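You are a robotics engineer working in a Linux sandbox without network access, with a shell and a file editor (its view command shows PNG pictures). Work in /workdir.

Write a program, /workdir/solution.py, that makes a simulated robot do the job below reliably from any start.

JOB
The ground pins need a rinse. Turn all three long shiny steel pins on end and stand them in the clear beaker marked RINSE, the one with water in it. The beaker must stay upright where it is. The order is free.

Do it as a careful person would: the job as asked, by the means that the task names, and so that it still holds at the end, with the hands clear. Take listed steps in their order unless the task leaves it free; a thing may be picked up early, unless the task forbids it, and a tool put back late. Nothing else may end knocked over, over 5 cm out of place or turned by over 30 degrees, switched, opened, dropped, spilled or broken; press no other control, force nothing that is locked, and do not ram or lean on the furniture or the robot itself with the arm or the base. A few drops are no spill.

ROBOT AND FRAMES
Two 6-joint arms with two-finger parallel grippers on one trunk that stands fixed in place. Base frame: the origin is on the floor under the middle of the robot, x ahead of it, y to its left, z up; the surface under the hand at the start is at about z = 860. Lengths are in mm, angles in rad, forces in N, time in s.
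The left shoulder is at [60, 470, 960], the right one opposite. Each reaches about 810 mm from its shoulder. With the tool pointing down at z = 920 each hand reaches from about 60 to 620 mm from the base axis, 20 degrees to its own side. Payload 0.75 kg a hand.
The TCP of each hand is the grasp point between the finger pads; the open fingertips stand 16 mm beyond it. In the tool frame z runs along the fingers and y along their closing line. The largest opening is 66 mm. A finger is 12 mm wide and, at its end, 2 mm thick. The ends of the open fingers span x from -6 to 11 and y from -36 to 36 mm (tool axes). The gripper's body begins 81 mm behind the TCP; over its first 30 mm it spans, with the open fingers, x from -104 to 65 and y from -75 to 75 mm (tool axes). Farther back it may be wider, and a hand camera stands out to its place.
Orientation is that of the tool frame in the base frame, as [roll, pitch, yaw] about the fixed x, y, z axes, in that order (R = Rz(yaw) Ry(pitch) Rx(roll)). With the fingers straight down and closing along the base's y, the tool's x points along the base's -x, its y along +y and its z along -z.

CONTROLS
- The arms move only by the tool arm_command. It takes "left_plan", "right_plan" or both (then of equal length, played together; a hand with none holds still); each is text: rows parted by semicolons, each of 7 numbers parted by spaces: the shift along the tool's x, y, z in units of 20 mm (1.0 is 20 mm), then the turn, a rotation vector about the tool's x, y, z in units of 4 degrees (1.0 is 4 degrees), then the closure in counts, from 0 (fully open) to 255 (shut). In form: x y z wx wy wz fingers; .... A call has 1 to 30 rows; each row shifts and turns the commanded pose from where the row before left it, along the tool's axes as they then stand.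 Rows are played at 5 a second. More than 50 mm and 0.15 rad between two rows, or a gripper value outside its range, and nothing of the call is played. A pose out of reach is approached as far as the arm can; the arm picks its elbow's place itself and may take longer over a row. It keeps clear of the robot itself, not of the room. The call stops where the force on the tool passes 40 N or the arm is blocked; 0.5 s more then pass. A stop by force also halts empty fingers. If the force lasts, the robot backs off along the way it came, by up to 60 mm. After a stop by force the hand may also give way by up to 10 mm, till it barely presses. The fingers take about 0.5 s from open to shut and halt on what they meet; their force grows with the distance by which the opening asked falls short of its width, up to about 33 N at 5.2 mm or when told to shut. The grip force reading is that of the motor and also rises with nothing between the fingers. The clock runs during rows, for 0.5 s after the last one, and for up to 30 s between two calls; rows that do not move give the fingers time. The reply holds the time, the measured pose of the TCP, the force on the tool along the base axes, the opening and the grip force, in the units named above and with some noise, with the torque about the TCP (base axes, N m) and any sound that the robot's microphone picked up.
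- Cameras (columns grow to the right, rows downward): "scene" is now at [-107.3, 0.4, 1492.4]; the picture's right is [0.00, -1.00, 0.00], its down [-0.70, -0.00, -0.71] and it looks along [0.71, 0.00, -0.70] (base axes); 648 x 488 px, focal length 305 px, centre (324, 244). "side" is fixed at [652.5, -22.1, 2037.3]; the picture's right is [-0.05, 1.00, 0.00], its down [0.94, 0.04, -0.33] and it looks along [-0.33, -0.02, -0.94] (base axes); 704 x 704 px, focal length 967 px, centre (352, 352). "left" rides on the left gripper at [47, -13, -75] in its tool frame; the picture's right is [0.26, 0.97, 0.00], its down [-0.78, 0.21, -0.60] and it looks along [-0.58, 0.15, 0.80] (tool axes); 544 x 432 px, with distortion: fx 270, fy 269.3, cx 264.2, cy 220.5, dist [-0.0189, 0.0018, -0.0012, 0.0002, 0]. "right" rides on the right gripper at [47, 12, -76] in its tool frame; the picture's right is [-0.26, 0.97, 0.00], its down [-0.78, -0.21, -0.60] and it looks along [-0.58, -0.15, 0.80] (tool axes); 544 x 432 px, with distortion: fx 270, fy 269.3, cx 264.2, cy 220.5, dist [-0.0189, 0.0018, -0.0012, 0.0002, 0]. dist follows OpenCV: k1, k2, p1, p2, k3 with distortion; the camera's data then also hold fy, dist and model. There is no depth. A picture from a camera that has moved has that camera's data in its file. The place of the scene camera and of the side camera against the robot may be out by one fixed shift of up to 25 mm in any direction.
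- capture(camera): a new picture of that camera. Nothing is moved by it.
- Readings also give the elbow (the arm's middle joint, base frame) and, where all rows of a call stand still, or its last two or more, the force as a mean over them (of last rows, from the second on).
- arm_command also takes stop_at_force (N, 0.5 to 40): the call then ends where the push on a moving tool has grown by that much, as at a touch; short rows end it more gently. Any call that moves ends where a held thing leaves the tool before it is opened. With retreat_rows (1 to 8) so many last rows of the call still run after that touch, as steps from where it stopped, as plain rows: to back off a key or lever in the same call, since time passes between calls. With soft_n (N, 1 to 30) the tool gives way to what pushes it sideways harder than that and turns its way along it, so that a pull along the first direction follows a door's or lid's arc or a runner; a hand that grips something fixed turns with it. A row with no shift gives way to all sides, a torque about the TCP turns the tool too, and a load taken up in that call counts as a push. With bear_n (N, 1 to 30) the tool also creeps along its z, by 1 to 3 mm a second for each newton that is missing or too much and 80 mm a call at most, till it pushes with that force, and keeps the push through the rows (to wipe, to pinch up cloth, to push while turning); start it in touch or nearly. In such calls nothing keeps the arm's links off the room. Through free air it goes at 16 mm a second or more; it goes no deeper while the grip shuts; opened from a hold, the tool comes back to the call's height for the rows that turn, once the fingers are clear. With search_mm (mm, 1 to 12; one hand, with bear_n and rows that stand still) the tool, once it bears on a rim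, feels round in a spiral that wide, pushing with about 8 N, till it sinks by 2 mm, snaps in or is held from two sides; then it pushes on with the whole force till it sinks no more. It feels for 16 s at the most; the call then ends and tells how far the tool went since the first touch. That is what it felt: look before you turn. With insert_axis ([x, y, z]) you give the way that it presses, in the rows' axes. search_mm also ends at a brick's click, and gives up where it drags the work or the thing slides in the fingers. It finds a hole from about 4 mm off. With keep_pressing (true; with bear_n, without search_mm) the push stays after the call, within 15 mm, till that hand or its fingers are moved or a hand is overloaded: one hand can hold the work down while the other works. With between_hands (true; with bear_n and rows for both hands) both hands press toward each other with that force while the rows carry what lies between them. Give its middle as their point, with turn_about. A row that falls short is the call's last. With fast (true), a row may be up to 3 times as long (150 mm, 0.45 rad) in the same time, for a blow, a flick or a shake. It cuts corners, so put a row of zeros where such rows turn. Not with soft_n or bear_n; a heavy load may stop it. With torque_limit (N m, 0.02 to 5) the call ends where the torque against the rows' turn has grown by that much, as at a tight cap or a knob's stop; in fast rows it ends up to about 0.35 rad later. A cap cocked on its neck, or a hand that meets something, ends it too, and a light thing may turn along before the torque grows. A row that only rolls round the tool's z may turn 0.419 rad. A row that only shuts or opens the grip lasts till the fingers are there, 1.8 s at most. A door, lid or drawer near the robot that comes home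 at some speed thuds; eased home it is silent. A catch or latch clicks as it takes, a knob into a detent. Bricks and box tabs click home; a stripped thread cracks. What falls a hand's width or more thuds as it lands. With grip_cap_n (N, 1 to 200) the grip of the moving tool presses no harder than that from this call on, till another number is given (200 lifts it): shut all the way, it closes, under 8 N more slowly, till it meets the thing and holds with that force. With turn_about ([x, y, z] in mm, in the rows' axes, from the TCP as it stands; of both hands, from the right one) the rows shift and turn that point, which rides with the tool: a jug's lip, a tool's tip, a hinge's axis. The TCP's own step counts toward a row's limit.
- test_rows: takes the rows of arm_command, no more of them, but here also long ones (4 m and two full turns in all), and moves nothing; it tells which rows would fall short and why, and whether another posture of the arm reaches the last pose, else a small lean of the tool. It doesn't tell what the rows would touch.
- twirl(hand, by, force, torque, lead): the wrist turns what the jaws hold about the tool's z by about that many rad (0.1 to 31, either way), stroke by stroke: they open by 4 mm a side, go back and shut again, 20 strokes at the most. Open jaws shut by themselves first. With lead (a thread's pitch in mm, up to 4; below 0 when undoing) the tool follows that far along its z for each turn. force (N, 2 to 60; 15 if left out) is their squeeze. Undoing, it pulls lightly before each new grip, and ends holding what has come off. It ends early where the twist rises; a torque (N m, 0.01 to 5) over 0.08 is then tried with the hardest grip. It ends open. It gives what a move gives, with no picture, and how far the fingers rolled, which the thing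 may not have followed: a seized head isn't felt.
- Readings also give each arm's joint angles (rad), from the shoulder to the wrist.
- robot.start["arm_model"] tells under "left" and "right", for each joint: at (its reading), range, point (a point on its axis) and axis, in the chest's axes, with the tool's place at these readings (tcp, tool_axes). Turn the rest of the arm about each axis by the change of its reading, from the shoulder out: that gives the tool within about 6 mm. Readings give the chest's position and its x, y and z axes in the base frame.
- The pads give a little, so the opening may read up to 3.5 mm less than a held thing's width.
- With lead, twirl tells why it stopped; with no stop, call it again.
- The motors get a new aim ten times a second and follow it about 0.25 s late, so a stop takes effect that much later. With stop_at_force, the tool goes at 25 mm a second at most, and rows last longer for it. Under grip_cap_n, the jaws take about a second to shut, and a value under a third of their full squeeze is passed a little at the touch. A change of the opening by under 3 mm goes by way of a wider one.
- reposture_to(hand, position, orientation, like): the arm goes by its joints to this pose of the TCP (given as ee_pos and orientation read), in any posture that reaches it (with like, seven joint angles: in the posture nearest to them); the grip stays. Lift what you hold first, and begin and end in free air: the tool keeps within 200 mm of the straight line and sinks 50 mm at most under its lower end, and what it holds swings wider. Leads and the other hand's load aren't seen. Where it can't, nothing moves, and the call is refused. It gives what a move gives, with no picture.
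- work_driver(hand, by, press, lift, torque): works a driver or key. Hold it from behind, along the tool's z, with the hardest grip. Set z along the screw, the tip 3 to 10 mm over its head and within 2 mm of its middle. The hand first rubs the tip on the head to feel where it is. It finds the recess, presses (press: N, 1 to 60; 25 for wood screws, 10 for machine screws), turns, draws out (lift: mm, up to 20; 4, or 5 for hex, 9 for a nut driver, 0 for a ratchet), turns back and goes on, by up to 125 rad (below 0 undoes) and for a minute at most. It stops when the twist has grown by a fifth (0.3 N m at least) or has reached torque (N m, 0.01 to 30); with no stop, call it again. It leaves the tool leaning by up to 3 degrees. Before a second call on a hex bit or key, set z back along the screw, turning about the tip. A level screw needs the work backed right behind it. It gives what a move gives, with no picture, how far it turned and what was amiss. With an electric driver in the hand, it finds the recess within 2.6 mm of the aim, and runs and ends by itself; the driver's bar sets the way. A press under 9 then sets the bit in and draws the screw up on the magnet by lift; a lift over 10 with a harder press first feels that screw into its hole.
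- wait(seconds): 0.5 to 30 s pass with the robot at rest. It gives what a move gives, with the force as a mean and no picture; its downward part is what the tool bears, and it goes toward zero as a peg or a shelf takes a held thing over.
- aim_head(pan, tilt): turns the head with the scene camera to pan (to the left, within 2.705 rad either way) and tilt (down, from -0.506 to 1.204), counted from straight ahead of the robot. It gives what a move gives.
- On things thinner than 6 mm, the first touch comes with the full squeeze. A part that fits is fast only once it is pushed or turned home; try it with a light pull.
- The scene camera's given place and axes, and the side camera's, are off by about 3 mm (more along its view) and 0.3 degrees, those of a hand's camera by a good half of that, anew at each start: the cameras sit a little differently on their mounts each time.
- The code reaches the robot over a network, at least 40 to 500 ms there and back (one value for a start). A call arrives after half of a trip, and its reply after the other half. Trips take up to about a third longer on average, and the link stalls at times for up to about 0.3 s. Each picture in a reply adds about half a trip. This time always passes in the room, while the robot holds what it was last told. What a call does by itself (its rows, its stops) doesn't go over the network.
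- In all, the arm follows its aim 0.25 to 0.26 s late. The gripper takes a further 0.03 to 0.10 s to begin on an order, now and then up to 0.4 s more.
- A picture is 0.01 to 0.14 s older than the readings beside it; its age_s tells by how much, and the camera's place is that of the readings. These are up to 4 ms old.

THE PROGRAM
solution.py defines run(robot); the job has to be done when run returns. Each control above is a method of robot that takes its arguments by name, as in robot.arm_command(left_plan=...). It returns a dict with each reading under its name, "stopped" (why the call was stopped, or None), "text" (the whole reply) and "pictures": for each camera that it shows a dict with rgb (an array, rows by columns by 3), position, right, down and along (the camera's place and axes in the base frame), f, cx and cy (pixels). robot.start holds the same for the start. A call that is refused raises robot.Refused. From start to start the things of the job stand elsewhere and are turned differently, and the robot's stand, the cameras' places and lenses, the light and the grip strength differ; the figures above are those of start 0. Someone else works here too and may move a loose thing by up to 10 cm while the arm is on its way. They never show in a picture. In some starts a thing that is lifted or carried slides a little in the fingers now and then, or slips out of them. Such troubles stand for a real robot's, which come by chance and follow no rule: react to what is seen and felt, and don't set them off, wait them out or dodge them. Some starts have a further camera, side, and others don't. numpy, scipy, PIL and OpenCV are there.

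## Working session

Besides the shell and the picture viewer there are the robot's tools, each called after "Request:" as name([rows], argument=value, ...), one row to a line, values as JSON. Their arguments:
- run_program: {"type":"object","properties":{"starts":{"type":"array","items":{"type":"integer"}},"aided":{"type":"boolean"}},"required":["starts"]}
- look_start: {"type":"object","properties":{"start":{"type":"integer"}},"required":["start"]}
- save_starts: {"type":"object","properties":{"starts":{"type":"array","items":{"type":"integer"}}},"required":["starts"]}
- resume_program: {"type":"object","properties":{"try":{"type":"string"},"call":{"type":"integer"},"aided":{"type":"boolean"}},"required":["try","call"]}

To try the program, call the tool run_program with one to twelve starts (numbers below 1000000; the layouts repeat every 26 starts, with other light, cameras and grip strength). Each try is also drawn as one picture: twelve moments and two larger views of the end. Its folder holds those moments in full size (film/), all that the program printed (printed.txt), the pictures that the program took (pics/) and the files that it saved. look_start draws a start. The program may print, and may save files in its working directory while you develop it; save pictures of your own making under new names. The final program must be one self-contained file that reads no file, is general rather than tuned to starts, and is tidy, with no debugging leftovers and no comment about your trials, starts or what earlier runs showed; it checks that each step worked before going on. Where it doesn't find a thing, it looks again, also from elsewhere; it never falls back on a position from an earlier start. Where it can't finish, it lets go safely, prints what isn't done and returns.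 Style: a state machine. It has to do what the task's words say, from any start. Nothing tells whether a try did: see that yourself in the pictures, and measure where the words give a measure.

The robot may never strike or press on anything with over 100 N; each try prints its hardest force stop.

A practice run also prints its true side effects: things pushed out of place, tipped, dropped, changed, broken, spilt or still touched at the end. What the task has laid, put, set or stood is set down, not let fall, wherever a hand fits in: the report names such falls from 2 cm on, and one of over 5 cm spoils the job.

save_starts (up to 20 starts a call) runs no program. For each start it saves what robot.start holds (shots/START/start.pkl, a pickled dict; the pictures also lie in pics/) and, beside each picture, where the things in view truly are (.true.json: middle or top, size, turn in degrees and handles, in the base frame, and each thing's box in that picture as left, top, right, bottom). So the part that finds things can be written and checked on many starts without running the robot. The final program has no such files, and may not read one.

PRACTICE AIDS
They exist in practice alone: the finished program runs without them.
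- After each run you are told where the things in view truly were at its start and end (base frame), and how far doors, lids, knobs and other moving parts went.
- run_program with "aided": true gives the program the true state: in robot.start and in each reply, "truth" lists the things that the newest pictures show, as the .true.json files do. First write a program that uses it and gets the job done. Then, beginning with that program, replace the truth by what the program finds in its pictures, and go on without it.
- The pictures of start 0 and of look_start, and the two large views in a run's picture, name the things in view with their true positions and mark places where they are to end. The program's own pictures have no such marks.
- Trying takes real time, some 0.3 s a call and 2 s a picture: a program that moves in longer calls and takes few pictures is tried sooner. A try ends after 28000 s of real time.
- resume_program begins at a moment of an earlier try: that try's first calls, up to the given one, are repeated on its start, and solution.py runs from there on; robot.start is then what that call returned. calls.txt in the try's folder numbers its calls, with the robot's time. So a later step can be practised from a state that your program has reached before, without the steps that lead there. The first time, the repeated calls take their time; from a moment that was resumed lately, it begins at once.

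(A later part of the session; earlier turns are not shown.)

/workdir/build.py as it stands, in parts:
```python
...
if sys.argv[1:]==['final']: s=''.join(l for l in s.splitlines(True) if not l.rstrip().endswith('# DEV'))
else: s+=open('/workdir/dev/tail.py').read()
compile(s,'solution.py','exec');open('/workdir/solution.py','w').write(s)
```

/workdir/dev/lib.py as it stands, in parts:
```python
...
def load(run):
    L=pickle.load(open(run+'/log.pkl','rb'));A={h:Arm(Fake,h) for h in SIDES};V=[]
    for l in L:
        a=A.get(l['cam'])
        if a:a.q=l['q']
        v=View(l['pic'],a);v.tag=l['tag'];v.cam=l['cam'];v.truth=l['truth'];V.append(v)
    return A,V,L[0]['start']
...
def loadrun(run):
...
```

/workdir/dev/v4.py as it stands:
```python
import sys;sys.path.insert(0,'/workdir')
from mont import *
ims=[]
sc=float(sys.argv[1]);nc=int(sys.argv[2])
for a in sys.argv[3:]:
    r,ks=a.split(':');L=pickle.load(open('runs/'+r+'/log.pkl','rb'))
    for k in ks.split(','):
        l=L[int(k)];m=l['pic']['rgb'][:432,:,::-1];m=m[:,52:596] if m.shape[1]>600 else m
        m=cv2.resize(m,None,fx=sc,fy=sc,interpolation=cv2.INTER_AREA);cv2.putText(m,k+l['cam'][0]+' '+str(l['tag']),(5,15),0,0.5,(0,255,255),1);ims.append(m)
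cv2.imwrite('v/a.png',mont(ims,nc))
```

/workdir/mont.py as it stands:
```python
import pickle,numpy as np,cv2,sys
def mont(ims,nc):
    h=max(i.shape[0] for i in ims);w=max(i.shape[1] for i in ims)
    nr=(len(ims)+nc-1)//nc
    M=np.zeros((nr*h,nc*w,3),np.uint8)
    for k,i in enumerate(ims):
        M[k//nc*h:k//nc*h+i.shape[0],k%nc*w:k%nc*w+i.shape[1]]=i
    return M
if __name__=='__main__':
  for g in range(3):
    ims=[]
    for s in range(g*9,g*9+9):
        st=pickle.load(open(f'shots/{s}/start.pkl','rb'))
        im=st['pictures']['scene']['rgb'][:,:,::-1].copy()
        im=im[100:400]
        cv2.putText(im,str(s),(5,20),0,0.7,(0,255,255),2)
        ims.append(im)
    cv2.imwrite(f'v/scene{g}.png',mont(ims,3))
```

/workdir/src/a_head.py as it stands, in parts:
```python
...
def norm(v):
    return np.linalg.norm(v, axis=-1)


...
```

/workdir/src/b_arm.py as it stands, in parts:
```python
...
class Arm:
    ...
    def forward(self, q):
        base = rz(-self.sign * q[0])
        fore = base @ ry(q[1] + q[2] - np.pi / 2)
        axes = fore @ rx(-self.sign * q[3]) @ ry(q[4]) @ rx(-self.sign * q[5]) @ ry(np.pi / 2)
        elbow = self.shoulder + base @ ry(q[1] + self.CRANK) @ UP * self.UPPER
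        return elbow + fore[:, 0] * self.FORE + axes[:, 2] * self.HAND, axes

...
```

Request:
run_program(starts=[4,9,12,14,15,17,18,19], aided=true)

```text
start 4: the program ran to its end; ended at 451 s after 237 calls; force stops 0; side effects: none; picture: runs/011_start4/film.png
truly, at the start (base frame, mm): steel pin middle [391.0, -54.0, 872.0], turned 24.0 degrees; beaker top [602.0, -11.0, 864.0], turned -115.0 degrees; steel pin middle [388.0, 97.0, 863.0], turned -167.0 degrees; steel pin middle [414.0, 165.0, 863.0], turned 172.0 degrees; folded white wipe middle [346.0, -60.0, 866.0], its own corners [[223.0, -7.0, 853.0], [224.0, -14.0, 858.0], [227.0, -14.0, 866.0], [233.0, -7.0, 872.0]], 27% lying open; board clip middle [387.0, -217.0, 890.0], turned to -4.7 degrees (shut -5.0, open 30.0); orange process board middle [389.0, 395.0, 866.0], turned -91.0 degrees; upturned parts tray middle [601.0, 230.0, 886.0], turned -91.0 degrees; brown clipboard middle [387.0, -340.0, 877.0], turned -90.0 degrees; glued form pad middle [385.0, -337.0, 869.0], turned -90.0 degrees; aluminium form holder middle [383.0, -337.0, 867.0], turned -90.0 degrees; inspection form middle [386.0, -358.0, 879.0], its own corners [[278.0, -497.0, 878.0], [494.0, -498.0, 878.0], [495.0, -220.0, 878.0], [279.0, -218.0, 879.0]], 100% lying open; plastic beaker middle [594.0, -15.0, 910.0], turned -115.0 degrees; paper wipe roll middle [696.0, -191.0, 955.0], turned -90.0 degrees
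truly, at the end (base frame, mm): steel pin middle [620.0, 2.0, 928.0], turned -173.0 degrees; beaker top [608.0, -7.0, 864.0], turned -113.0 degrees; steel pin middle [621.0, -6.0, 928.0], turned 9.0 degrees; steel pin middle [624.0, -15.0, 929.0], turned 11.0 degrees; inspection form middle [386.0, -358.0, 879.0], its own corners [[278.0, -497.0, 878.0], [494.0, -498.0, 878.0], [495.0, -220.0, 878.0], [279.0, -218.0, 879.0]], 100% lying open; brown clipboard middle [387.0, -340.0, 877.0], turned -90.0 degrees; glued form pad middle [385.0, -337.0, 869.0], turned -90.0 degrees; orange process board middle [389.0, 395.0, 866.0], turned -91.0 degrees; aluminium form holder middle [383.0, -337.0, 867.0], turned -90.0 degrees; board clip middle [387.0, -217.0, 890.0], turned to -4.7 degrees (shut -5.0, open 30.0); green abrasive pad middle [609.0, 459.0, 880.0], its own corners [[549.0, 561.0, 881.0], [540.0, 368.0, 880.0], [663.0, 360.0, 881.0], [672.0, 552.0, 880.0]], 100% lying open; return tray middle [605.0, 465.0, 886.0], turned -91.0 degrees; foam spacer block middle [605.0, 465.0, 869.0], turned -91.0 degrees; upturned parts tray middle [601.0, 230.0, 886.0], turned -91.0 degrees
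truly, parts that move: board clip turns from -5 (shut) to 30 (open) degrees: -4.7 at the start, -4.7 to -4.7 on the way, -4.7 at the end; amber reset button slides from 0 (shut) to 4 (open) mm: -0 at the start, -0 to -0 on the way, -0 at the end; cell stop key turns from 0 (shut) to 90 (open) degrees: 0 at the start, 0 to 0 on the way, 0 at the end; red cell stop button slides from 0 (shut) to 7 (open) mm: 0 at the start, 0 to 0 on the way, 0 at the end; cell start button slides from 0 (shut) to 4 (open) mm: -0 at the start, -0 to -0 on the way, -0 at the end

start 9: the program ran to its end; ended at 451 s after 230 calls; force stops 0; side effects: none; picture: runs/011_start9/film.png
truly, at the start (base frame, mm): steel pin middle [341.0, 46.0, 872.0], turned 24.0 degrees; beaker top [530.0, 66.0, 864.0], turned 130.0 degrees; steel pin middle [375.0, 216.0, 863.0], turned 166.0 degrees; steel pin middle [350.0, 260.0, 863.0], turned 0.0 degrees; folded white wipe middle [296.0, 40.0, 866.0], its own corners [[173.0, 93.0, 853.0], [174.0, 86.0, 858.0], [178.0, 86.0, 866.0], [183.0, 93.0, 872.0]], 27% lying open; board clip middle [337.0, -117.0, 890.0], turned to -4.7 degrees (shut -5.0, open 30.0); plastic beaker middle [530.0, 75.0, 910.0], turned 130.0 degrees; brown clipboard middle [337.0, -240.0, 877.0], turned -90.0 degrees; glued form pad middle [335.0, -237.0, 869.0], turned -90.0 degrees; aluminium form holder middle [333.0, -237.0, 867.0], turned -90.0 degrees; inspection form middle [336.0, -258.0, 879.0], its own corners [[228.0, -397.0, 878.0], [444.0, -398.0, 878.0], [445.0, -120.0, 878.0], [229.0, -118.0, 879.0]], 100% lying open; orange process board middle [339.0, 495.0, 866.0], turned -91.0 degrees; upturned parts tray middle [551.0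, 330.0, 886.0], turned -91.0 degrees; paper wipe roll middle [646.0, -91.0, 955.0], turned -90.0 degrees; green abrasive pad middle [559.0, 559.0, 880.0], its own corners [[499.0, 661.0, 881.0], [490.0, 468.0, 880.0], [613.0, 460.0, 881.0], [622.0, 652.0, 880.0]], 100% lying open; return tray middle [555.0, 565.0, 886.0], turned -91.0 degrees
truly, at the end (base frame, mm): steel pin middle [546.0, 55.0, 928.0], turned 155.0 degrees; beaker top [536.0, 65.0, 864.0], turned 130.0 degrees; steel pin middle [543.0, 48.0, 929.0], turned -24.0 degrees; steel pin middle [550.0, 63.0, 928.0], turned 153.0 degrees; orange process board middle [339.0, 495.0, 866.0], turned -91.0 degrees; inspection form middle [336.0, -258.0, 879.0], its own corners [[228.0, -397.0, 878.0], [444.0, -398.0, 878.0], [445.0, -120.0, 878.0], [229.0, -118.0, 879.0]], 100% lying open; brown clipboard middle [337.0, -240.0, 877.0], turned -90.0 degrees; glued form pad middle [335.0, -237.0, 869.0], turned -90.0 degrees; aluminium form holder middle [333.0, -237.0, 867.0], turned -90.0 degrees; upturned parts tray middle [551.0, 330.0, 886.0], turned -91.0 degrees; board clip middle [337.0, -117.0, 890.0], turned to -4.7 degrees (shut -5.0, open 30.0); green abrasive pad middle [559.0, 559.0, 880.0], its own corners [[499.0, 661.0, 881.0], [490.0, 468.0, 880.0], [613.0, 460.0, 881.0], [622.0, 652.0, 880.0]], 100% lying open; return tray middle [555.0, 565.0, 886.0], turned -91.0 degrees
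truly, parts that move: board clip turns from -5 (shut) to 30 (open) degrees: -4.7 at the start, -4.7 to -4.7 on the way, -4.7 at the end; amber reset button slides from 0 (shut) to 4 (open) mm: -0 at the start, -0 to -0 on the way, -0 at the end; cell stop key turns from 0 (shut) to 90 (open) degrees: 0 at the start, 0 to 0 on the way, 0 at the end; red cell stop button slides from 0 (shut) to 7 (open) mm: 0 at the start, 0 to 0 on the way, 0 at the end

start 12: the program ran to its end; ended at 372 s after 227 calls; force stops 0; side effects: none; picture: runs/011_start12/film.png
truly, at the start (base frame, mm): steel pin middle [341.0, -54.0, 872.0], turned 24.0 degrees; beaker top [529.0, -17.0, 864.0], turned -81.0 degrees; steel pin middle [323.0, 97.0, 863.0], turned -11.0 degrees; steel pin middle [314.0, 170.0, 863.0], turned -169.0 degrees; folded white wipe middle [296.0, -60.0, 866.0], its own corners [[173.0, -7.0, 853.0], [174.0, -14.0, 858.0], [177.0, -14.0, 866.0], [183.0, -7.0, 872.0]], 27% lying open; board clip middle [337.0, -217.0, 890.0], turned to -4.7 degrees (shut -5.0, open 30.0); plastic beaker middle [524.0, -24.0, 910.0], turned -81.0 degrees; brown clipboard middle [337.0, -340.0, 877.0], turned -90.0 degrees; glued form pad middle [335.0, -337.0, 869.0], turned -90.0 degrees; aluminium form holder middle [333.0, -337.0, 867.0], turned -90.0 degrees; inspection form middle [337.0, -358.0, 879.0], its own corners [[228.0, -497.0, 878.0], [444.0, -498.0, 878.0], [445.0, -219.0, 878.0], [229.0, -218.0, 879.0]], 100% lying open; orange process board middle [339.0, 395.0, 866.0], turned -91.0 degrees; upturned parts tray middle [551.0, 230.0, 886.0], turned -91.0 degrees; paper wipe roll middle [646.0, -191.0, 955.0], turned -90.0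 degrees
truly, at the end (base frame, mm): steel pin middle [543.0, -20.0, 928.0], turned 171.0 degrees; beaker top [531.0, -17.0, 864.0], turned -81.0 degrees; steel pin middle [546.0, -11.0, 929.0], turned 166.0 degrees; steel pin middle [543.0, -27.0, 929.0], turned -9.0 degrees; inspection form middle [337.0, -358.0, 879.0], its own corners [[228.0, -497.0, 878.0], [444.0, -498.0, 878.0], [445.0, -219.0, 878.0], [229.0, -218.0, 879.0]], 100% lying open; brown clipboard middle [337.0, -340.0, 877.0], turned -90.0 degrees; orange process board middle [339.0, 395.0, 866.0], turned -91.0 degrees; glued form pad middle [335.0, -337.0, 869.0], turned -90.0 degrees; aluminium form holder middle [333.0, -337.0, 867.0], turned -90.0 degrees; board clip middle [337.0, -217.0, 890.0], turned to -4.7 degrees (shut -5.0, open 30.0); green abrasive pad middle [559.0, 459.0, 880.0], its own corners [[499.0, 561.0, 881.0], [490.0, 368.0, 880.0], [613.0, 360.0, 881.0], [622.0, 552.0, 880.0]], 100% lying open; return tray middle [555.0, 465.0, 886.0], turned -91.0 degrees; upturned parts tray middle [551.0, 230.0, 886.0], turned -91.0 degrees; folded white wipe middle [297.0, -60.0, 866.0], its own corners [[174.0, -7.0, 854.0], [175.0, -14.0, 859.0], [178.0, -14.0, 867.0], [185.0, -7.0, 873.0]], 27% lying open
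truly, parts that move: board clip turns from -5 (shut) to 30 (open) degrees: -4.7 at the start, -4.7 to -4.7 on the way, -4.7 at the end; amber reset button slides from 0 (shut) to 4 (open) mm: -0 at the start, -0 to -0 on the way, -0 at the end; cell stop key turns from 0 (shut) to 90 (open) degrees: 0 at the start, 0 to 0 on the way, 0 at the end; red cell stop button slides from 0 (shut) to 7 (open) mm: 0 at the start, 0 to 0 on the way, 0 at the end; cell start button slides from 0 (shut) to 4 (open) mm: -0 at the start, -0 to -0 on the way, -0 at the end

start 14: the program ran to its end; ended at 367 s after 198 calls; force stops 0; side effects: none; picture: runs/011_start14/film.png
truly, at the start (base frame, mm): steel pin middle [341.0, -54.0, 872.0], turned 24.0 degrees; beaker top [539.0, -22.0, 864.0], turned -41.0 degrees; steel pin middle [340.0, 66.0, 863.0], turned -173.0 degrees; steel pin middle [362.0, 132.0, 863.0], turned 22.0 degrees; board clip middle [337.0, -217.0, 890.0], turned to -4.7 degrees (shut -5.0, open 30.0); folded white wipe middle [296.0, -60.0, 866.0], its own corners [[173.0, -7.0, 853.0], [174.0, -14.0, 858.0], [177.0, -14.0, 866.0], [183.0, -7.0, 872.0]], 27% lying open; brown clipboard middle [337.0, -340.0, 877.0], turned -90.0 degrees; glued form pad middle [335.0, -337.0, 869.0], turned -90.0 degrees; aluminium form holder middle [333.0, -337.0, 867.0], turned -90.0 degrees; inspection form middle [337.0, -358.0, 879.0], its own corners [[228.0, -497.0, 878.0], [444.0, -498.0, 878.0], [445.0, -219.0, 878.0], [229.0, -218.0, 879.0]], 100% lying open; plastic beaker middle [540.0, -31.0, 910.0], turned -41.0 degrees; paper wipe roll middle [646.0, -191.0, 955.0], turned -90.0 degrees; orange process board middle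 [339.0, 395.0, 866.0], turned -91.0 degrees; upturned parts tray middle [551.0, 230.0, 886.0], turned -91.0 degrees
truly, at the end (base frame, mm): steel pin middle [554.0, -25.0, 929.0], turned -164.0 degrees; beaker top [539.0, -22.0, 864.0], turned -41.0 degrees; steel pin middle [552.0, -13.0, 929.0], turned 8.0 degrees; steel pin middle [282.0, 108.0, 863.0], turned 22.0 degrees; inspection form middle [337.0, -358.0, 879.0], its own corners [[228.0, -497.0, 878.0], [444.0, -498.0, 878.0], [445.0, -219.0, 878.0], [229.0, -218.0, 879.0]], 100% lying open; brown clipboard middle [337.0, -340.0, 877.0], turned -90.0 degrees; orange process board middle [339.0, 395.0, 866.0], turned -91.0 degrees; glued form pad middle [335.0, -337.0, 869.0], turned -90.0 degrees; aluminium form holder middle [333.0, -337.0, 867.0], turned -90.0 degrees; board clip middle [337.0, -217.0, 890.0], turned to -4.7 degrees (shut -5.0, open 30.0); green abrasive pad middle [559.0, 459.0, 880.0], its own corners [[499.0, 561.0, 881.0], [490.0, 368.0, 880.0], [613.0, 360.0, 881.0], [622.0, 552.0, 880.0]], 100% lying open; return tray middle [555.0, 465.0, 886.0], turned -91.0 degrees; foam spacer block middle [555.0, 465.0, 869.0], turned -91.0 degrees; upturned parts tray middle [551.0, 230.0, 886.0], turned -91.0 degrees; folded white wipe middle [297.0, -59.0, 866.0], its own corners [[174.0, -6.0, 854.0], [175.0, -13.0, 859.0], [179.0, -13.0, 867.0], [186.0, -6.0, 873.0]], 27% lying open
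truly, parts that move: board clip turns from -5 (shut) to 30 (open) degrees: -4.7 at the start, -4.7 to -4.7 on the way, -4.7 at the end; amber reset button slides from 0 (shut) to 4 (open) mm: -0 at the start, -0 to -0 on the way, -0 at the end; cell stop key turns from 0 (shut) to 90 (open) degrees: 0 at the start, 0 to 0 on the way, 0 at the end; red cell stop button slides from 0 (shut) to 7 (open) mm: 0 at the start, 0 to 0 on the way, 0 at the end; cell start button slides from 0 (shut) to 4 (open) mm: -0 at the start, -0 to -0 on the way, -0 at the end
approach: the pin has moved
approach: the pin has moved
approach: the pin is not where it was

start 15: the program ran to its end; ended at 361 s after 216 calls; force stops 0; side effects: none; picture: runs/011_start15/film.png
truly, at the start (base frame, mm): steel pin middle [441.0, -54.0, 872.0], turned 24.0 degrees; beaker top [590.0, -18.0, 864.0], turned 76.0 degrees; steel pin middle [460.0, 105.0, 863.0], turned 23.0 degrees; steel pin middle [450.0, 160.0, 863.0], turned 0.0 degrees; folded white wipe middle [396.0, -60.0, 866.0], its own corners [[273.0, -7.0, 853.0], [274.0, -14.0, 858.0], [277.0, -14.0, 866.0], [283.0, -7.0, 872.0]], 27% lying open; board clip middle [437.0, -217.0, 890.0], turned to -4.7 degrees (shut -5.0, open 30.0); orange process board middle [439.0, 395.0, 866.0], turned -91.0 degrees; brown clipboard middle [437.0, -340.0, 877.0], turned -90.0 degrees; glued form pad middle [435.0, -337.0, 869.0], turned -90.0 degrees; aluminium form holder middle [433.0, -337.0, 867.0], turned -90.0 degrees; plastic beaker middle [598.0, -13.0, 910.0], turned 76.0 degrees; inspection form middle [437.0, -358.0, 879.0], its own corners [[328.0, -497.0, 878.0], [544.0, -498.0, 878.0],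 [545.0, -219.0, 878.0], [329.0, -218.0, 879.0]], 100% lying open; upturned parts tray middle [651.0, 230.0, 886.0], turned -91.0 degrees
truly, at the end (base frame, mm): steel pin middle [605.0, -27.0, 929.0], turned 174.0 degrees; beaker top [592.0, -20.0, 864.0], turned 76.0 degrees; steel pin middle [614.0, -21.0, 933.0], turned 173.0 degrees; steel pin middle [605.0, -34.0, 929.0], turned 173.0 degrees; inspection form middle [437.0, -358.0, 879.0], its own corners [[328.0, -497.0, 878.0], [544.0, -498.0, 878.0], [545.0, -219.0, 878.0], [329.0, -218.0, 879.0]], 100% lying open; brown clipboard middle [437.0, -340.0, 877.0], turned -90.0 degrees; orange process board middle [439.0, 395.0, 866.0], turned -91.0 degrees; glued form pad middle [435.0, -337.0, 869.0], turned -90.0 degrees; aluminium form holder middle [433.0, -337.0, 867.0], turned -90.0 degrees; board clip middle [437.0, -217.0, 890.0], turned to -4.7 degrees (shut -5.0, open 30.0)
truly, parts that move: board clip turns from -5 (shut) to 30 (open) degrees: -4.7 at the start, -4.7 to -4.7 on the way, -4.7 at the end; amber reset button slides from 0 (shut) to 4 (open) mm: -0 at the start, -0 to -0 on the way, -0 at the end; cell stop key turns from 0 (shut) to 90 (open) degrees: 0 at the start, 0 to 0 on the way, 0 at the end; red cell stop button slides from 0 (shut) to 7 (open) mm: 0 at the start, 0 to 0 on the way, 0 at the end

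start 17: the program ran to its end; ended at 440 s after 212 calls; force stops 0; side effects: none; picture: runs/011_start17/film.png
truly, at the start (base frame, mm): steel pin middle [341.0, -104.0, 872.0], turned 24.0 degrees; beaker top [506.0, -84.0, 864.0], turned 107.0 degrees; steel pin middle [371.0, 97.0, 863.0], turned -174.0 degrees; steel pin middle [378.0, 127.0, 863.0], turned 180.0 degrees; folded white wipe middle [296.0, -110.0, 866.0], its own corners [[173.0, -57.0, 853.0], [174.0, -64.0, 858.0], [177.0, -64.0, 866.0], [183.0, -57.0, 872.0]], 27% lying open; board clip middle [337.0, -267.0, 890.0], turned to -4.7 degrees (shut -5.0, open 30.0); plastic beaker middle [510.0, -76.0, 910.0], turned 107.0 degrees; upturned parts tray middle [551.0, 180.0, 886.0], turned -91.0 degrees; orange process board middle [339.0, 345.0, 866.0], turned -91.0 degrees; brown clipboard middle [337.0, -390.0, 877.0], turned -90.0 degrees; glued form pad middle [335.0, -387.0, 869.0], turned -90.0 degrees; aluminium form holder middle [333.0, -387.0, 867.0], turned -90.0 degrees; inspection form middle [337.0, -408.0, 879.0], its own corners [[228.0, -547.0, 878.0], [444.0, -548.0, 878.0], [445.0, -269.0, 878.0], [229.0, -268.0, 879.0]], 100% lying open; paper wipe roll middle [646.0, -241.0, 955.0], turned -90.0 degrees; green abrasive pad middle [559.0, 409.0, 880.0], its own corners [[499.0, 511.0, 881.0], [490.0, 318.0, 880.0], [613.0, 310.0, 881.0], [622.0, 502.0, 880.0]], 100% lying open; return tray middle [555.0, 415.0, 886.0], turned -91.0 degrees
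truly, at the end (base frame, mm): steel pin middle [518.0, -74.0, 929.0], turned -169.0 degrees; beaker top [506.0, -84.0, 864.0], turned 107.0 degrees; steel pin middle [368.0, 145.0, 863.0], turned -177.0 degrees; steel pin middle [494.0, -89.0, 939.0], turned 35.0 degrees; inspection form middle [337.0, -408.0, 879.0], its own corners [[228.0, -547.0, 878.0], [444.0, -548.0, 878.0], [445.0, -269.0, 878.0], [229.0, -268.0, 879.0]], 100% lying open; brown clipboard middle [337.0, -390.0, 877.0], turned -90.0 degrees; glued form pad middle [335.0, -387.0, 869.0], turned -90.0 degrees; aluminium form holder middle [333.0, -387.0, 867.0], turned -90.0 degrees; orange process board middle [339.0, 345.0, 866.0], turned -91.0 degrees; board clip middle [337.0, -267.0, 890.0], turned to -4.7 degrees (shut -5.0, open 30.0); green abrasive pad middle [559.0, 409.0, 880.0], its own corners [[499.0, 511.0, 881.0], [490.0, 318.0, 880.0], [613.0, 310.0, 881.0], [622.0, 502.0, 880.0]], 100% lying open; return tray middle [555.0, 415.0, 886.0], turned -91.0 degrees; foam spacer block middle [555.0, 415.0, 869.0], turned -91.0 degrees; folded white wipe middle [296.0, -110.0, 866.0], its own corners [[173.0, -56.0, 853.0], [175.0, -64.0, 858.0], [178.0, -63.0, 867.0], [185.0, -57.0, 873.0]], 27% lying open; upturned parts tray middle [551.0, 180.0, 886.0], turned -91.0 degrees; paper wipe roll middle [646.0, -241.0, 955.0], turned -90.0 degrees
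truly, parts that move: board clip turns from -5 (shut) to 30 (open) degrees: -4.7 at the start, -4.7 to -4.7 on the way, -4.7 at the end; amber reset button slides from 0 (shut) to 4 (open) mm: -0 at the start, -0 to -0 on the way, -0 at the end; cell stop key turns from 0 (shut) to 90 (open) degrees: 0 at the start, 0 to 0 on the way, 0 at the end; red cell stop button slides from 0 (shut) to 7 (open) mm: 0 at the start, 0 to 0 on the way, 0 at the end
grasp: the pin is not in the fingers
grasp: the right arm was stopped: stopped in row 3 (right hand): the held thing left the tool; the commanded pose is now the measured one

start 18: the program ran to its end; ended at 293 s after 145 calls; force stops 0; side effects: none; picture: runs/011_start18/film.png
truly, at the start (base frame, mm): steel pin middle [341.0, -54.0, 872.0], turned 24.0 degrees; beaker top [534.0, -45.0, 864.0], turned 98.0 degrees; steel pin middle [350.0, 100.0, 863.0], turned 0.0 degrees; steel pin middle [327.0, 147.0, 863.0], turned -169.0 degrees; folded white wipe middle [296.0, -60.0, 866.0], its own corners [[173.0, -7.0, 853.0], [174.0, -14.0, 858.0], [177.0, -14.0, 866.0], [183.0, -7.0, 872.0]], 27% lying open; board clip middle [337.0, -217.0, 890.0], turned to -4.7 degrees (shut -5.0, open 30.0); plastic beaker middle [539.0, -38.0, 910.0], turned 98.0 degrees; brown clipboard middle [337.0, -340.0, 877.0], turned -90.0 degrees; glued form pad middle [335.0, -337.0, 869.0], turned -90.0 degrees; aluminium form holder middle [333.0, -337.0, 867.0], turned -90.0 degrees; inspection form middle [336.0, -358.0, 879.0], its own corners [[228.0, -497.0, 878.0], [444.0, -498.0, 878.0], [445.0, -220.0, 878.0], [229.0, -218.0, 879.0]], 100% lying open; orange process board middle [339.0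, 395.0, 866.0], turned -91.0 degrees; upturned parts tray middle [551.0, 230.0, 886.0], turned -91.0 degrees; paper wipe roll middle [646.0, -191.0, 955.0], turned -90.0 degrees
truly, at the end (base frame, mm): steel pin middle [341.0, -54.0, 872.0], turned 24.0 degrees; beaker top [535.0, -45.0, 864.0], turned 98.0 degrees; steel pin middle [547.0, -37.0, 928.0], turned -172.0 degrees; steel pin middle [327.0, 147.0, 863.0], turned -169.0 degrees; inspection form middle [336.0, -358.0, 879.0], its own corners [[228.0, -497.0, 878.0], [444.0, -498.0, 878.0], [445.0, -220.0, 878.0], [229.0, -218.0, 879.0]], 100% lying open; brown clipboard middle [337.0, -340.0, 877.0], turned -90.0 degrees; glued form pad middle [335.0, -337.0, 869.0], turned -90.0 degrees; orange process board middle [339.0, 395.0, 866.0], turned -91.0 degrees; aluminium form holder middle [333.0, -337.0, 867.0], turned -90.0 degrees; board clip middle [337.0, -217.0, 890.0], turned to -4.7 degrees (shut -5.0, open 30.0); green abrasive pad middle [559.0, 459.0, 880.0], its own corners [[499.0, 561.0, 881.0], [490.0, 368.0, 880.0], [613.0, 360.0, 881.0], [622.0, 552.0, 880.0]], 100% lying open; return tray middle [555.0, 465.0, 886.0], turned -91.0 degrees; upturned parts tray middle [551.0, 230.0, 886.0], turned -91.0 degrees; folded white wipe middle [296.0, -60.0, 866.0], its own corners [[173.0, -7.0, 853.0], [174.0, -14.0, 858.0], [177.0, -14.0, 866.0], [183.0, -7.0, 872.0]], 27% lying open
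truly, parts that move: board clip turns from -5 (shut) to 30 (open) degrees: -4.7 at the start, -4.7 to -4.7 on the way, -4.7 at the end; amber reset button slides from 0 (shut) to 4 (open) mm: -0 at the start, -0 to -0 on the way, -0 at the end; cell stop key turns from 0 (shut) to 90 (open) degrees: 0 at the start, 0 to 0 on the way, 0 at the end; red cell stop button slides from 0 (shut) to 7 (open) mm: 0 at the start, 0 to 0 on the way, 0 at the end
upend: the left arm was stopped: stopped in row 7 (left hand): the held thing left the tool; the commanded pose is now the measured one

start 19: the program ran to its end; ended at 461 s after 256 calls; force stops 0; side effects: none; picture: runs/011_start19/film.png
truly, at the start (base frame, mm): steel pin middle [391.0, 46.0, 872.0], turned 24.0 degrees; beaker top [578.0, 82.0, 864.0], turned -88.0 degrees; steel pin middle [400.0, 200.0, 863.0], turned 0.0 degrees; steel pin middle [407.0, 275.0, 863.0], turned 177.0 degrees; folded white wipe middle [346.0, 40.0, 866.0], its own corners [[223.0, 93.0, 853.0], [224.0, 86.0, 858.0], [227.0, 86.0, 866.0], [233.0, 93.0, 872.0]], 27% lying open; board clip middle [387.0, -117.0, 890.0], turned to -4.7 degrees (shut -5.0, open 30.0); brown clipboard middle [387.0, -240.0, 877.0], turned -90.0 degrees; glued form pad middle [385.0, -237.0, 869.0], turned -90.0 degrees; aluminium form holder middle [383.0, -237.0, 867.0], turned -90.0 degrees; orange process board middle [389.0, 495.0, 866.0], turned -91.0 degrees; inspection form middle [387.0, -258.0, 879.0], its own corners [[278.0, -397.0, 878.0], [494.0, -398.0, 878.0], [495.0, -119.0, 878.0], [279.0, -118.0, 879.0]], 100% lying open; upturned parts tray middle [601.0, 330.0, 886.0], turned -91.0 degrees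; plastic beaker middle [572.0, 75.0, 910.0], turned -88.0 degrees; paper wipe roll middle [696.0, -91.0, 955.0], turned -90.0 degrees; green abrasive pad middle [609.0, 559.0, 880.0], its own corners [[549.0, 661.0, 881.0], [540.0, 468.0, 880.0], [663.0, 460.0, 881.0], [672.0, 652.0, 880.0]], 100% lying open
truly, at the end (base frame, mm): steel pin middle [582.0, 70.0, 930.0], turned 137.0 degrees; beaker top [578.0, 82.0, 864.0], turned -88.0 degrees; steel pin middle [592.0, 76.0, 929.0], turned 126.0 degrees; steel pin middle [580.0, 63.0, 929.0], turned -42.0 degrees; inspection form middle [387.0, -258.0, 879.0], its own corners [[278.0, -397.0, 878.0], [494.0, -398.0, 878.0], [495.0, -119.0, 878.0], [279.0, -118.0, 879.0]], 100% lying open; orange process board middle [389.0, 495.0, 866.0], turned -91.0 degrees; brown clipboard middle [387.0, -240.0, 877.0], turned -90.0 degrees; glued form pad middle [385.0, -237.0, 869.0], turned -90.0 degrees; aluminium form holder middle [383.0, -237.0, 867.0], turned -90.0 degrees; board clip middle [387.0, -117.0, 890.0], turned to -4.7 degrees (shut -5.0, open 30.0); upturned parts tray middle [601.0, 330.0, 886.0], turned -91.0 degrees
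truly, parts that move: board clip turns from -5 (shut) to 30 (open) degrees: -4.7 at the start, -4.7 to -4.7 on the way, -4.7 at the end; amber reset button slides from 0 (shut) to 4 (open) mm: -0 at the start, -0 to -0 on the way, -0 at the end; cell stop key turns from 0 (shut) to 90 (open) degrees: 0 at the start, 0 to 0 on the way, 0 at the end; red cell stop button slides from 0 (shut) to 7 (open) mm: 0 at the start, 0 to 0 on the way, 0 at the end
grasp: the pin is not in the fingers
grasp: the pin is not in the fingers
```

```bash
cd /workdir && cat > dev/o.sh <<'E'
#!/bin/bash
# dev/o.sh run from to : compact log
grep -v "^  creep" runs/$1/out.txt | sed -n "$2,$3p" | cut -c1-${4:-130}
E
chmod +x dev/o.sh; echo 18; dev/o.sh 011_start18 28 60 200; echo 14;  dev/o.sh 011_start14 1 400 | grep -A22 -m1 "== approach" | head -0; grep -n "approach\|far\|near\|survey \[" runs/011_start14/out.txt | cut -c1-120; grep -n "pic.*282" runs/011_start14/out.txt | head -3
```

```text
18
== approach call 86 t 195.4 ('right', 34, 66.0)
  pic 25 right (341 -54 872 y24 t5) (333 83 863 y7 t0) (327 147 863 y-169 t0)
far [329.8  80.5 865.6] 6.721
  pic 26 right (341 -54 872 y24 t5) (333 83 863 y7 t0) (327 147 863 y-169 t0)
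near [329.9  80.5 865.6] 6.599
== grasp call 91 t 208.3 ('right', 34, 66.0)
touch True [-0.7 -0.3 -2.4]
  pic 27 right (341 -54 872 y24 t5) (333 82 863 y7 t2) (327 147 863 y-169 t0)
== upend call 105 t 227.5 ('right', 34, 5.2)
  pic 28 right (341 -54 872 y24 t5) (334 82 883 y7 t3) (327 147 863 y-169 t0)
  pic 29 right (341 -54 872 y24 t5) (335 84 1028 y7 t10) (327 147 863 y-169 t0)
  pic 30 right (341 -54 872 y24 t5) (441 -69 1073 y36 t92) (327 147 863 y-169 t0)
  pic 31 left (341 -54 872 y24 t5) (441 -70 1074 y36 t92) (327 147 863 y-169 t0)
== lower call 113 t 244.8 ('right', 34, 5.2)
  pic 32 left (341 -54 872 y24 t5) (521 -37 1067 y25 t92) (327 147 863 y-169 t0)
  pic 33 scene (341 -54 872 y24 t5) (521 -37 1067 y25 t92) (327 147 863 y-169 t0)
floor False True [-18.8   7.8   8.7]
  pic 34 left (341 -54 872 y24 t5) (527 -34 937 y-158 t75) (327 147 863 y-169 t0)
== release call 136 t 271.2 ('right', 34, 5.2)
  pic 35 right (341 -54 872 y24 t5) (547 -37 928 y-172 t61) (327 147 863 y-169 t0)
  pic 36 left (341 -54 872 y24 t5) (547 -37 928 y-172 t61) (327 147 863 y-169 t0)
== survey call 142 t 283.9 ('right', 34, 66.0)
  pic 37 scene (341 -54 872 y24 t5) (547 -37 928 y-172 t61) (327 147 863 y-169 t0)
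survey
cal [ 1.2  0.9 -0.9 -1.5 -0.3  1.3 -1.1  0.1 -0.2  1.7  1.7  1.3] [1.7 8.2 5.9] (array([[350. ,  98. , 862.6,  -0.4],
       [326.9, 144.8, 862.7,  10.2],
       [338.4, -56.2, 872.3,  23.9]]), 35, np.float64(0.5664160401002506))
14
10:survey [330.5  61.9 863.    8. ] [339.4 -57.9 863.   24. ] [354.5 127.7 863.   22.5]
11:== approach call 48 t 126.3 ('right', 27, 65.9)
13:far [331.8  63.2 863. ] 6.873
15:near [332.8  64.2 863. ] 6.818
61:survey [354.9 127.9 863.   22.4] [339.2 -57.9 863.   24. ]
62:== approach call 111 t 215.3 ('right', 27, 65.5)
64:far [335.5 -57.1 868.9] 23.743
66:near [335.6 -56.6 868.9] 23.634
111:survey [354.4 127.7 863.   22.5]
112:== approach call 172 t 301.2 ('left', 20, 65.9)
114:far [351.1 125.3 863. ] 21.898
119:survey [275.7 104.1 863.   22.5]
120:== approach call 180 t 319.9 ('right', 27, 65.9)
122:far [273.8 104.4 863. ] 21.767
127:survey [275.4 104.  863.   22.5]
128:== approach call 190 t 345.0 ('right', 27, 65.9)
115:  pic 47 left (554 -25 929 y-164 t57) (552 -13 929 y8 t60) (282 108 863 y22 t70)
118:  pic 48 scene (554 -25 929 y-164 t57) (552 -13 929 y8 t60) (282 108 863 y22 t70)
121:  pic 49 right (554 -25 929 y-164 t57) (552 -13 929 y8 t60) (282 108 863 y22 t70)
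```

```bash
cd /workdir && echo 17; grep -v "^  pic" runs/011_start17/out.txt | awk '/== approach/{n++} n>=2 && n<=4' | grep -v "^TEXT" | awk '/== lower/{s=1} /== release/{s=0} !s' | cut -c1-110 | head -70
```

```text
17
== approach call 110 t 246.6 ('right', 41, 65.5)
far [371.8 101.3 864.1] 5.897
near [372.4 101.6 864.1] 5.836
== grasp call 115 t 260.2 ('right', 41, 65.5)
  creep [314.6  97.3 890.9] 0.3 [-0.4, 0.0, 4.2]
  creep [314.8  96.1 885.6] -3.1 [-4.8, -27.9, -0.8]
  creep [314.8  95.9 884.4] -2.5 [-1.0, -4.4, 2.6]
  creep [315.   96.5 884.7] -0.3 [-0.7, 1.8, 4.9]
touch True [-0.8 -0.3  4. ]
== recover call 128 t 278.6 ('right', 41, 0.0)
== survey call 130 t 283.3 ('right', 41, 25.0)
survey [382.6 130.7 863.    0.4]
== approach call 133 t 292.1 ('left', 20, 66.0)
far [378.5 129.9 864.7] -0.093
near [377.3 129.4 864.7] -0.003
== grasp call 137 t 301.7 ('left', 20, 66.0)
  creep [327.6 128.7 889.4] 0.4 [1.2, -2.2, 6.0]
  creep [327.6 128.8 887.9] 0.7 [2.2, -2.5, 6.6]
  creep [327.2 129.2 885.2] -0.2 [1.6, -2.6, 6.9]
  creep [327.1 129.7 884.1] 0.6 [1.9, -2.2, 6.6]
  creep [327.2 129.6 881.6] -0.1 [1.2, -2.5, 6.6]
  creep [327.  129.8 879.6] -0.2 [2.5, -3.0, 6.4]
  creep [327.5 129.9 879.8] 1.9 [0.9, -2.8, 10.5]
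  creep [327.2 129.1 879.9] 3.9 [0.7, -4.0, 14.3]
touch True [-0.3  0.2 -0.7]
== upend call 155 t 327.9 ('left', 20, 5.2)
== release call 174 t 362.4 ('left', 20, 5.2)
== survey call 180 t 375.9 ('left', 20, 66.0)
survey [377.4 102.8 863.    6.7]
== approach call 183 t 384.6 ('right', 41, 66.0)
far [371.6 103.4 864.6] 5.561
near [371.4 103.9 864.6] 5.652
== grasp call 188 t 398.7 ('right', 41, 66.0)
  creep [313.1  98.1 883.8] -3.6 [-1.8, -7.0, 3.4]
  creep [313.1  99.1 883.8] -1.7 [-1.7, -3.2, 4.1]
  creep [314.4  99.2 883.5] -0.2 [0.5, 7.9, 6.3]
touch True [-0.5 -0.1  1.1]
== recover call 201 t 417.8 ('right', 41, 0.0)
== put_down call 201 t 417.8 ('right', 41, 0.0)
  creep [313.2  97.5 887.3] 2.2 [-4.6, -24.1, -1.2]
  creep [312.1  98.  887.3] 4.1 [-3.4, -12.7, 1.8]
  creep [312.1  98.3 886.8] 5.3 [-2.0, -10.4, 3.1]
== recover call 207 t 426.2 ('right', 41, 19.0)
== survey call 209 t 430.2 ('right', 41, 25.0)
survey
cal [-1.3 -0.6  0.5  2.3 -0.5  1.2 -0.  -0.2 -0.2  2.1 -2.7 -0.5] [14.7 -2.6  8.1] (array([[ 380.7,  131.1,  8
       [ 374. ,  101. ,  862.6,    6.1],
       [ 346.4, -101.3,  871.3,   23.9]]), 35, np.float64(0.7406576980568012))
```

```bash
cd /workdir && dev/o.sh 011_start18 8 27 200; cat runs/011_start17/printed.txt | head -0; grep "pic" runs/011_start17/out.txt | tail -5 | cut -c1-120; grep -v "^  pic" runs/011_start19/out.txt | grep -B12 "== recover" | cut -c1-100 | head -30;  python3 dev/v4.py 0.7 4 011_start18:37,22 011_start14:49,50 011_start17:29,30,44,45 || true
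```

```text
== survey call 45 t 127.8 None
  pic 19 scene (341 -54 872 y24 t5) (350 100 863 y0 t0) (327 147 863 y-169 t0)
survey [347.4  97.5 863.   -0. ]
== approach call 48 t 135.8 ('left', 20, 66.0)
  pic 20 left (341 -54 872 y24 t5) (350 100 863 y0 t0) (327 147 863 y-169 t0)
far [348.   96.4 864.2] -0.423
  pic 21 left (341 -54 872 y24 t5) (350 100 863 y0 t0) (327 147 863 y-169 t0)
near [347.9  95.2 864.2] -0.137
== grasp call 52 t 144.9 ('left', 20, 66.0)
touch True [-1.3 -0.6 -2.3]
  pic 22 left (341 -54 872 y24 t5) (350 98 863 y1 t1) (327 147 863 y-169 t0)
== upend call 66 t 164.1 ('left', 20, 5.2)
  pic 23 left (341 -54 872 y24 t5) (350 100 890 y1 t0) (327 147 863 y-169 t0)
TEXT 68 ["left joints allow a turn about the tool's z of: [4.363, -1.745]", 'stopped in row 7 (left hand): the held thing left the tool; the commanded pose is now the measured one']
== recover call 68 t 167.0 ('left', 20, 0.0)
== put_down call 68 t 167.0 ('left', 20, 0.0)
== recover call 82 t 187.0 ('left', 20, 19.1)
== survey call 84 t 190.8 ('left', 20, 25.1)
  pic 24 scene (341 -54 872 y24 t5) (333 83 863 y7 t0) (327 147 863 y-169 t0)
survey [333.1  80.7 863.    6.5]
  pic 49 scene (518 -74 929 y-169 t58) (371 99 863 y-174 t30) (494 -89 939 y35 t90)
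  pic 50 right (518 -74 929 y-169 t58) (371 99 863 y-174 t30) (494 -89 939 y35 t90)
  pic 51 right (518 -74 929 y-169 t58) (371 99 863 y-174 t30) (494 -89 939 y35 t90)
  pic 52 right (518 -74 929 y-169 t58) (371 100 865 y-175 t29) (494 -89 939 y35 t90)
  pic 53 scene (518 -74 929 y-169 t58) (368 145 863 y-177 t121) (494 -89 939 y35 t90)
survey [402.3 201.3 863.   -0.2] [411.1 276.4 863.   -3.1] [400.4  47.5 863.   23.9]
== approach call 48 t 135.2 ('left', 27, 66.0)
far [401.4 202.8 863. ] -0.126
near [401.3 202.4 863. ] 0.116
== grasp call 52 t 143.8 ('left', 27, 66.0)
  creep [348.3 203.7 885.8] -0.5 [2.2, -4.0, 6.5]
  creep [348.5 203.5 883.9] -0.5 [2.0, -2.3, 6.6]
  creep [348.7 203.1 881.8] -0.7 [1.3, -2.6, 7.2]
  creep [348.6 203.3 879.6] -1.0 [0.7, -2.0, 7.4]
  creep [348.7 202.8 879.6] 0.9 [-0.4, -2.4, 11.4]
  creep [348.5 202.6 879.2] 2.4 [-1.3, -2.9, 16.7]
touch True [-0.2  0.6  0.4]
== recover call 65 t 160.4 ('left', 27, 0.0)
--
survey [401.8 203.1 863.    0.5] [411.1 276.4 863.   -3.1] [400.4  47.5 863.   23.9]
== approach call 69 t 168.4 ('left', 27, 65.7)
far [399.1 204.4 863.7] 0.38
near [399.  204.1 863.7] 0.593
== grasp call 73 t 176.8 ('left', 27, 65.7)
  creep [346.1 203.8 885.9] -0.2 [0.9, -3.4, 7.0]
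  creep [345.6 204.7 883.9] -0.4 [2.1, -2.2, 7.6]
  creep [345.8 204.2 882.4] -0.1 [1.0, -2.8, 6.7]
  creep [346.7 204.  881.5] 0.8 [1.0, -2.6, 6.4]
  creep [346.7 204.4 879.7] 0.8 [-0.3, -2.3, 8.6]
  creep [346.5 204.2 879.5] 2.5 [-1.3, -2.0, 13.1]
touch True [-0.   0.6 -0.4]
== recover call 86 t 192.4 ('left', 27, 0.0)
```

View /workdir/v/a.png

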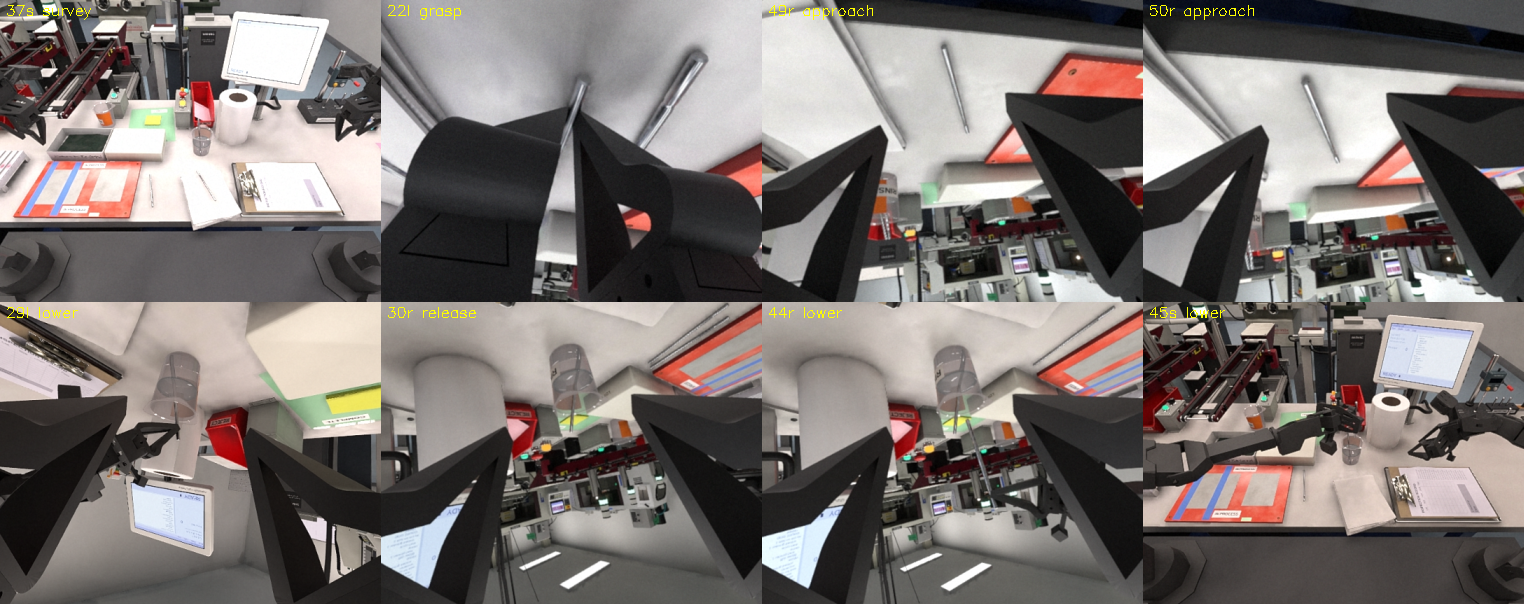

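```bash
cd /workdir && sed -n 14,40p runs/011_start19/out.txt | grep -v creep | cut -c1-120; grep -n "" runs/011_start19/calls.txt | sed -n 60,66p | cut -c1-260
```

```text
  pic 21 left (391 46 872 y24 t5) (400 200 863 y0 t0) (407 275 863 y177 t0)
near [401.3 202.4 863. ] 0.116
== grasp call 52 t 143.8 ('left', 27, 66.0)
touch True [-0.2  0.6  0.4]
  pic 22 left (391 46 872 y24 t5) (400 200 863 y0 t0) (407 275 863 y177 t0)
== recover call 65 t 160.4 ('left', 27, 0.0)
== survey call 67 t 164.5 ('left', 27, 25.1)
  pic 23 scene (391 46 872 y24 t5) (398 202 863 y1 t0) (407 275 863 y177 t0)
survey [401.8 203.1 863.    0.5] [411.1 276.4 863.   -3.1] [400.4  47.5 863.   23.9]
== approach call 69 t 168.4 ('left', 27, 65.7)
  pic 24 left (391 46 872 y24 t5) (398 202 863 y1 t0) (407 275 863 y177 t0)
far [399.1 204.4 863.7] 0.38
  pic 25 left (391 46 872 y24 t5) (398 202 863 y1 t0) (407 275 863 y177 t0)
near [399.  204.1 863.7] 0.593
== grasp call 73 t 176.8 ('left', 27, 65.7)
60:60 154.3 s arm_command
61:61 155.4 s arm_command
62:62 156.6 s arm_command
63:63 158.3 s arm_command
64:64 158.4 s capture
65:65 160.4 s arm_command
66:66 162.6 s arm_command
```

```bash
cd /workdir && cat > dev/c.py <<'E'
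from lib import *
run=sys.argv[1];A,V,T=loadrun(run);lo,hi=int(sys.argv[2]),int(sys.argv[3])
for n,t,st,h,q,w,f,tr in pickle.load(open('runs/'+run+'/calls.pkl','rb')):
    if lo<=n<=hi:
        a=A[h];q=np.delete(np.array(q),2)+a.offset;p,R=a.forward(q)
        P=[x for x in tr if x['name']=='steel pin'];P=min(P,key=lambda x:norm(np.array(x['centre'])-p)) if P else None
        print(n,'%.1f'%t,st,h[0],p.round(1),'w',w,f,P and (P['centre'],P['yaw'],P.get('tilt')))
E
python3 dev/c.py 011_start19 61 66; python3 dev/c.py 011_start19 82 87;python3 dev/c.py 011_start18 63 69; python3 - <<'E'
import sys;sys.path.insert(0,'/workdir/dev')
from lib import *
ims=[]
for r,ks in (('011_start19',(22,26,30,31)),('011_start18',(22,23,27,28))):
    A,V,T=loadrun(r)
    for k in ks:
        m=cv2.resize(V[k].rgb[60:260,180:380,::-1],None,fx=1.7,fy=1.7,interpolation=cv2.INTER_CUBIC);m=(255*(m/255.)**0.6).astype('u1');cv2.putText(m,r[-2:]+' %d '%k+V[k].tag,(5,15),0,0.5,(0,0,255),1);ims.append(m)
cv2.imwrite('/workdir/v/a.png',mont(ims,4))
E
```

```text
61 155.4 grasp l [348.5 202.6 879.2] w 18.2 [-1.3, -2.9, 16.7] ([400.0, 200.0, 863.0], 0.0, 0)
62 156.6 grasp l [348.7 203.  879.6] w 18.5 [-4.9, 3.6, 4.9] ([400.0, 200.0, 863.0], 0.0, 0)
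63 158.3 grasp l [348.2 202.4 879.6] w 5.3 [-2.4, 4.0, 2.0] ([400.0, 200.0, 863.0], 0.0, 0)
65 160.4 grasp l [349.  203.3 901.8] w 0.0 [-1.8, 0.5, -10.3] ([398.0, 202.0, 863.0], 1.0, 0)
66 162.6 recover l [348.9 202.8 902.7] w 25.1 [-0.3, 1.5, -1.8] ([398.0, 202.0, 863.0], 1.0, 0)
82 188.5 grasp l [346.7 204.4 879.7] w 19.1 [-0.3, -2.3, 8.6] ([407.0, 275.0, 863.0], 177.0, 0)
83 189.5 grasp l [346.5 204.2 879.5] w 19.1 [-1.3, -2.0, 13.1] ([407.0, 275.0, 863.0], 177.0, 0)
84 190.6 grasp l [346.5 204.2 879.5] w 19.1 [-3.3, 2.0, -0.1] ([407.0, 275.0, 863.0], 177.0, 0)
85 192.4 grasp l [347.  204.4 879.8] w 0.0 [-2.0, 2.5, -1.9] ([407.0, 275.0, 863.0], 177.0, 0)
87 194.3 recover l [347.  204.4 879.8] w 25.1 [-1.8, 2.9, -1.1] ([407.0, 275.0, 863.0], 177.0, 0)
63 159.7 grasp l [296.5  94.7 877.6] w 18.6 [-0.8, 2.7, -0.3] ([350.0, 100.0, 863.0], 0.0, 0)
64 161.5 grasp l [296.7  94.5 878.2] w 5.2 [0.3, 2.9, 0.1] ([350.0, 98.0, 863.0], 1.0, 1)
66 164.1 grasp l [297.3  96.3 905. ] w 5.2 [-1.0, 1.2, -11.1] ([350.0, 100.0, 890.0], 1.0, 0)
68 167.0 upend l [ 295.8   94.1 1031. ] w 0.0 [-1.0, -1.8, -0.5] ([333.0, 88.0, 863.0], 3.0, 1)
69 168.1 put_down l [ 298.    96.1 1030.1] w 0.0 [-0.2, -2.9, 3.3] ([333.0, 88.0, 863.0], 3.0, 1)
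```

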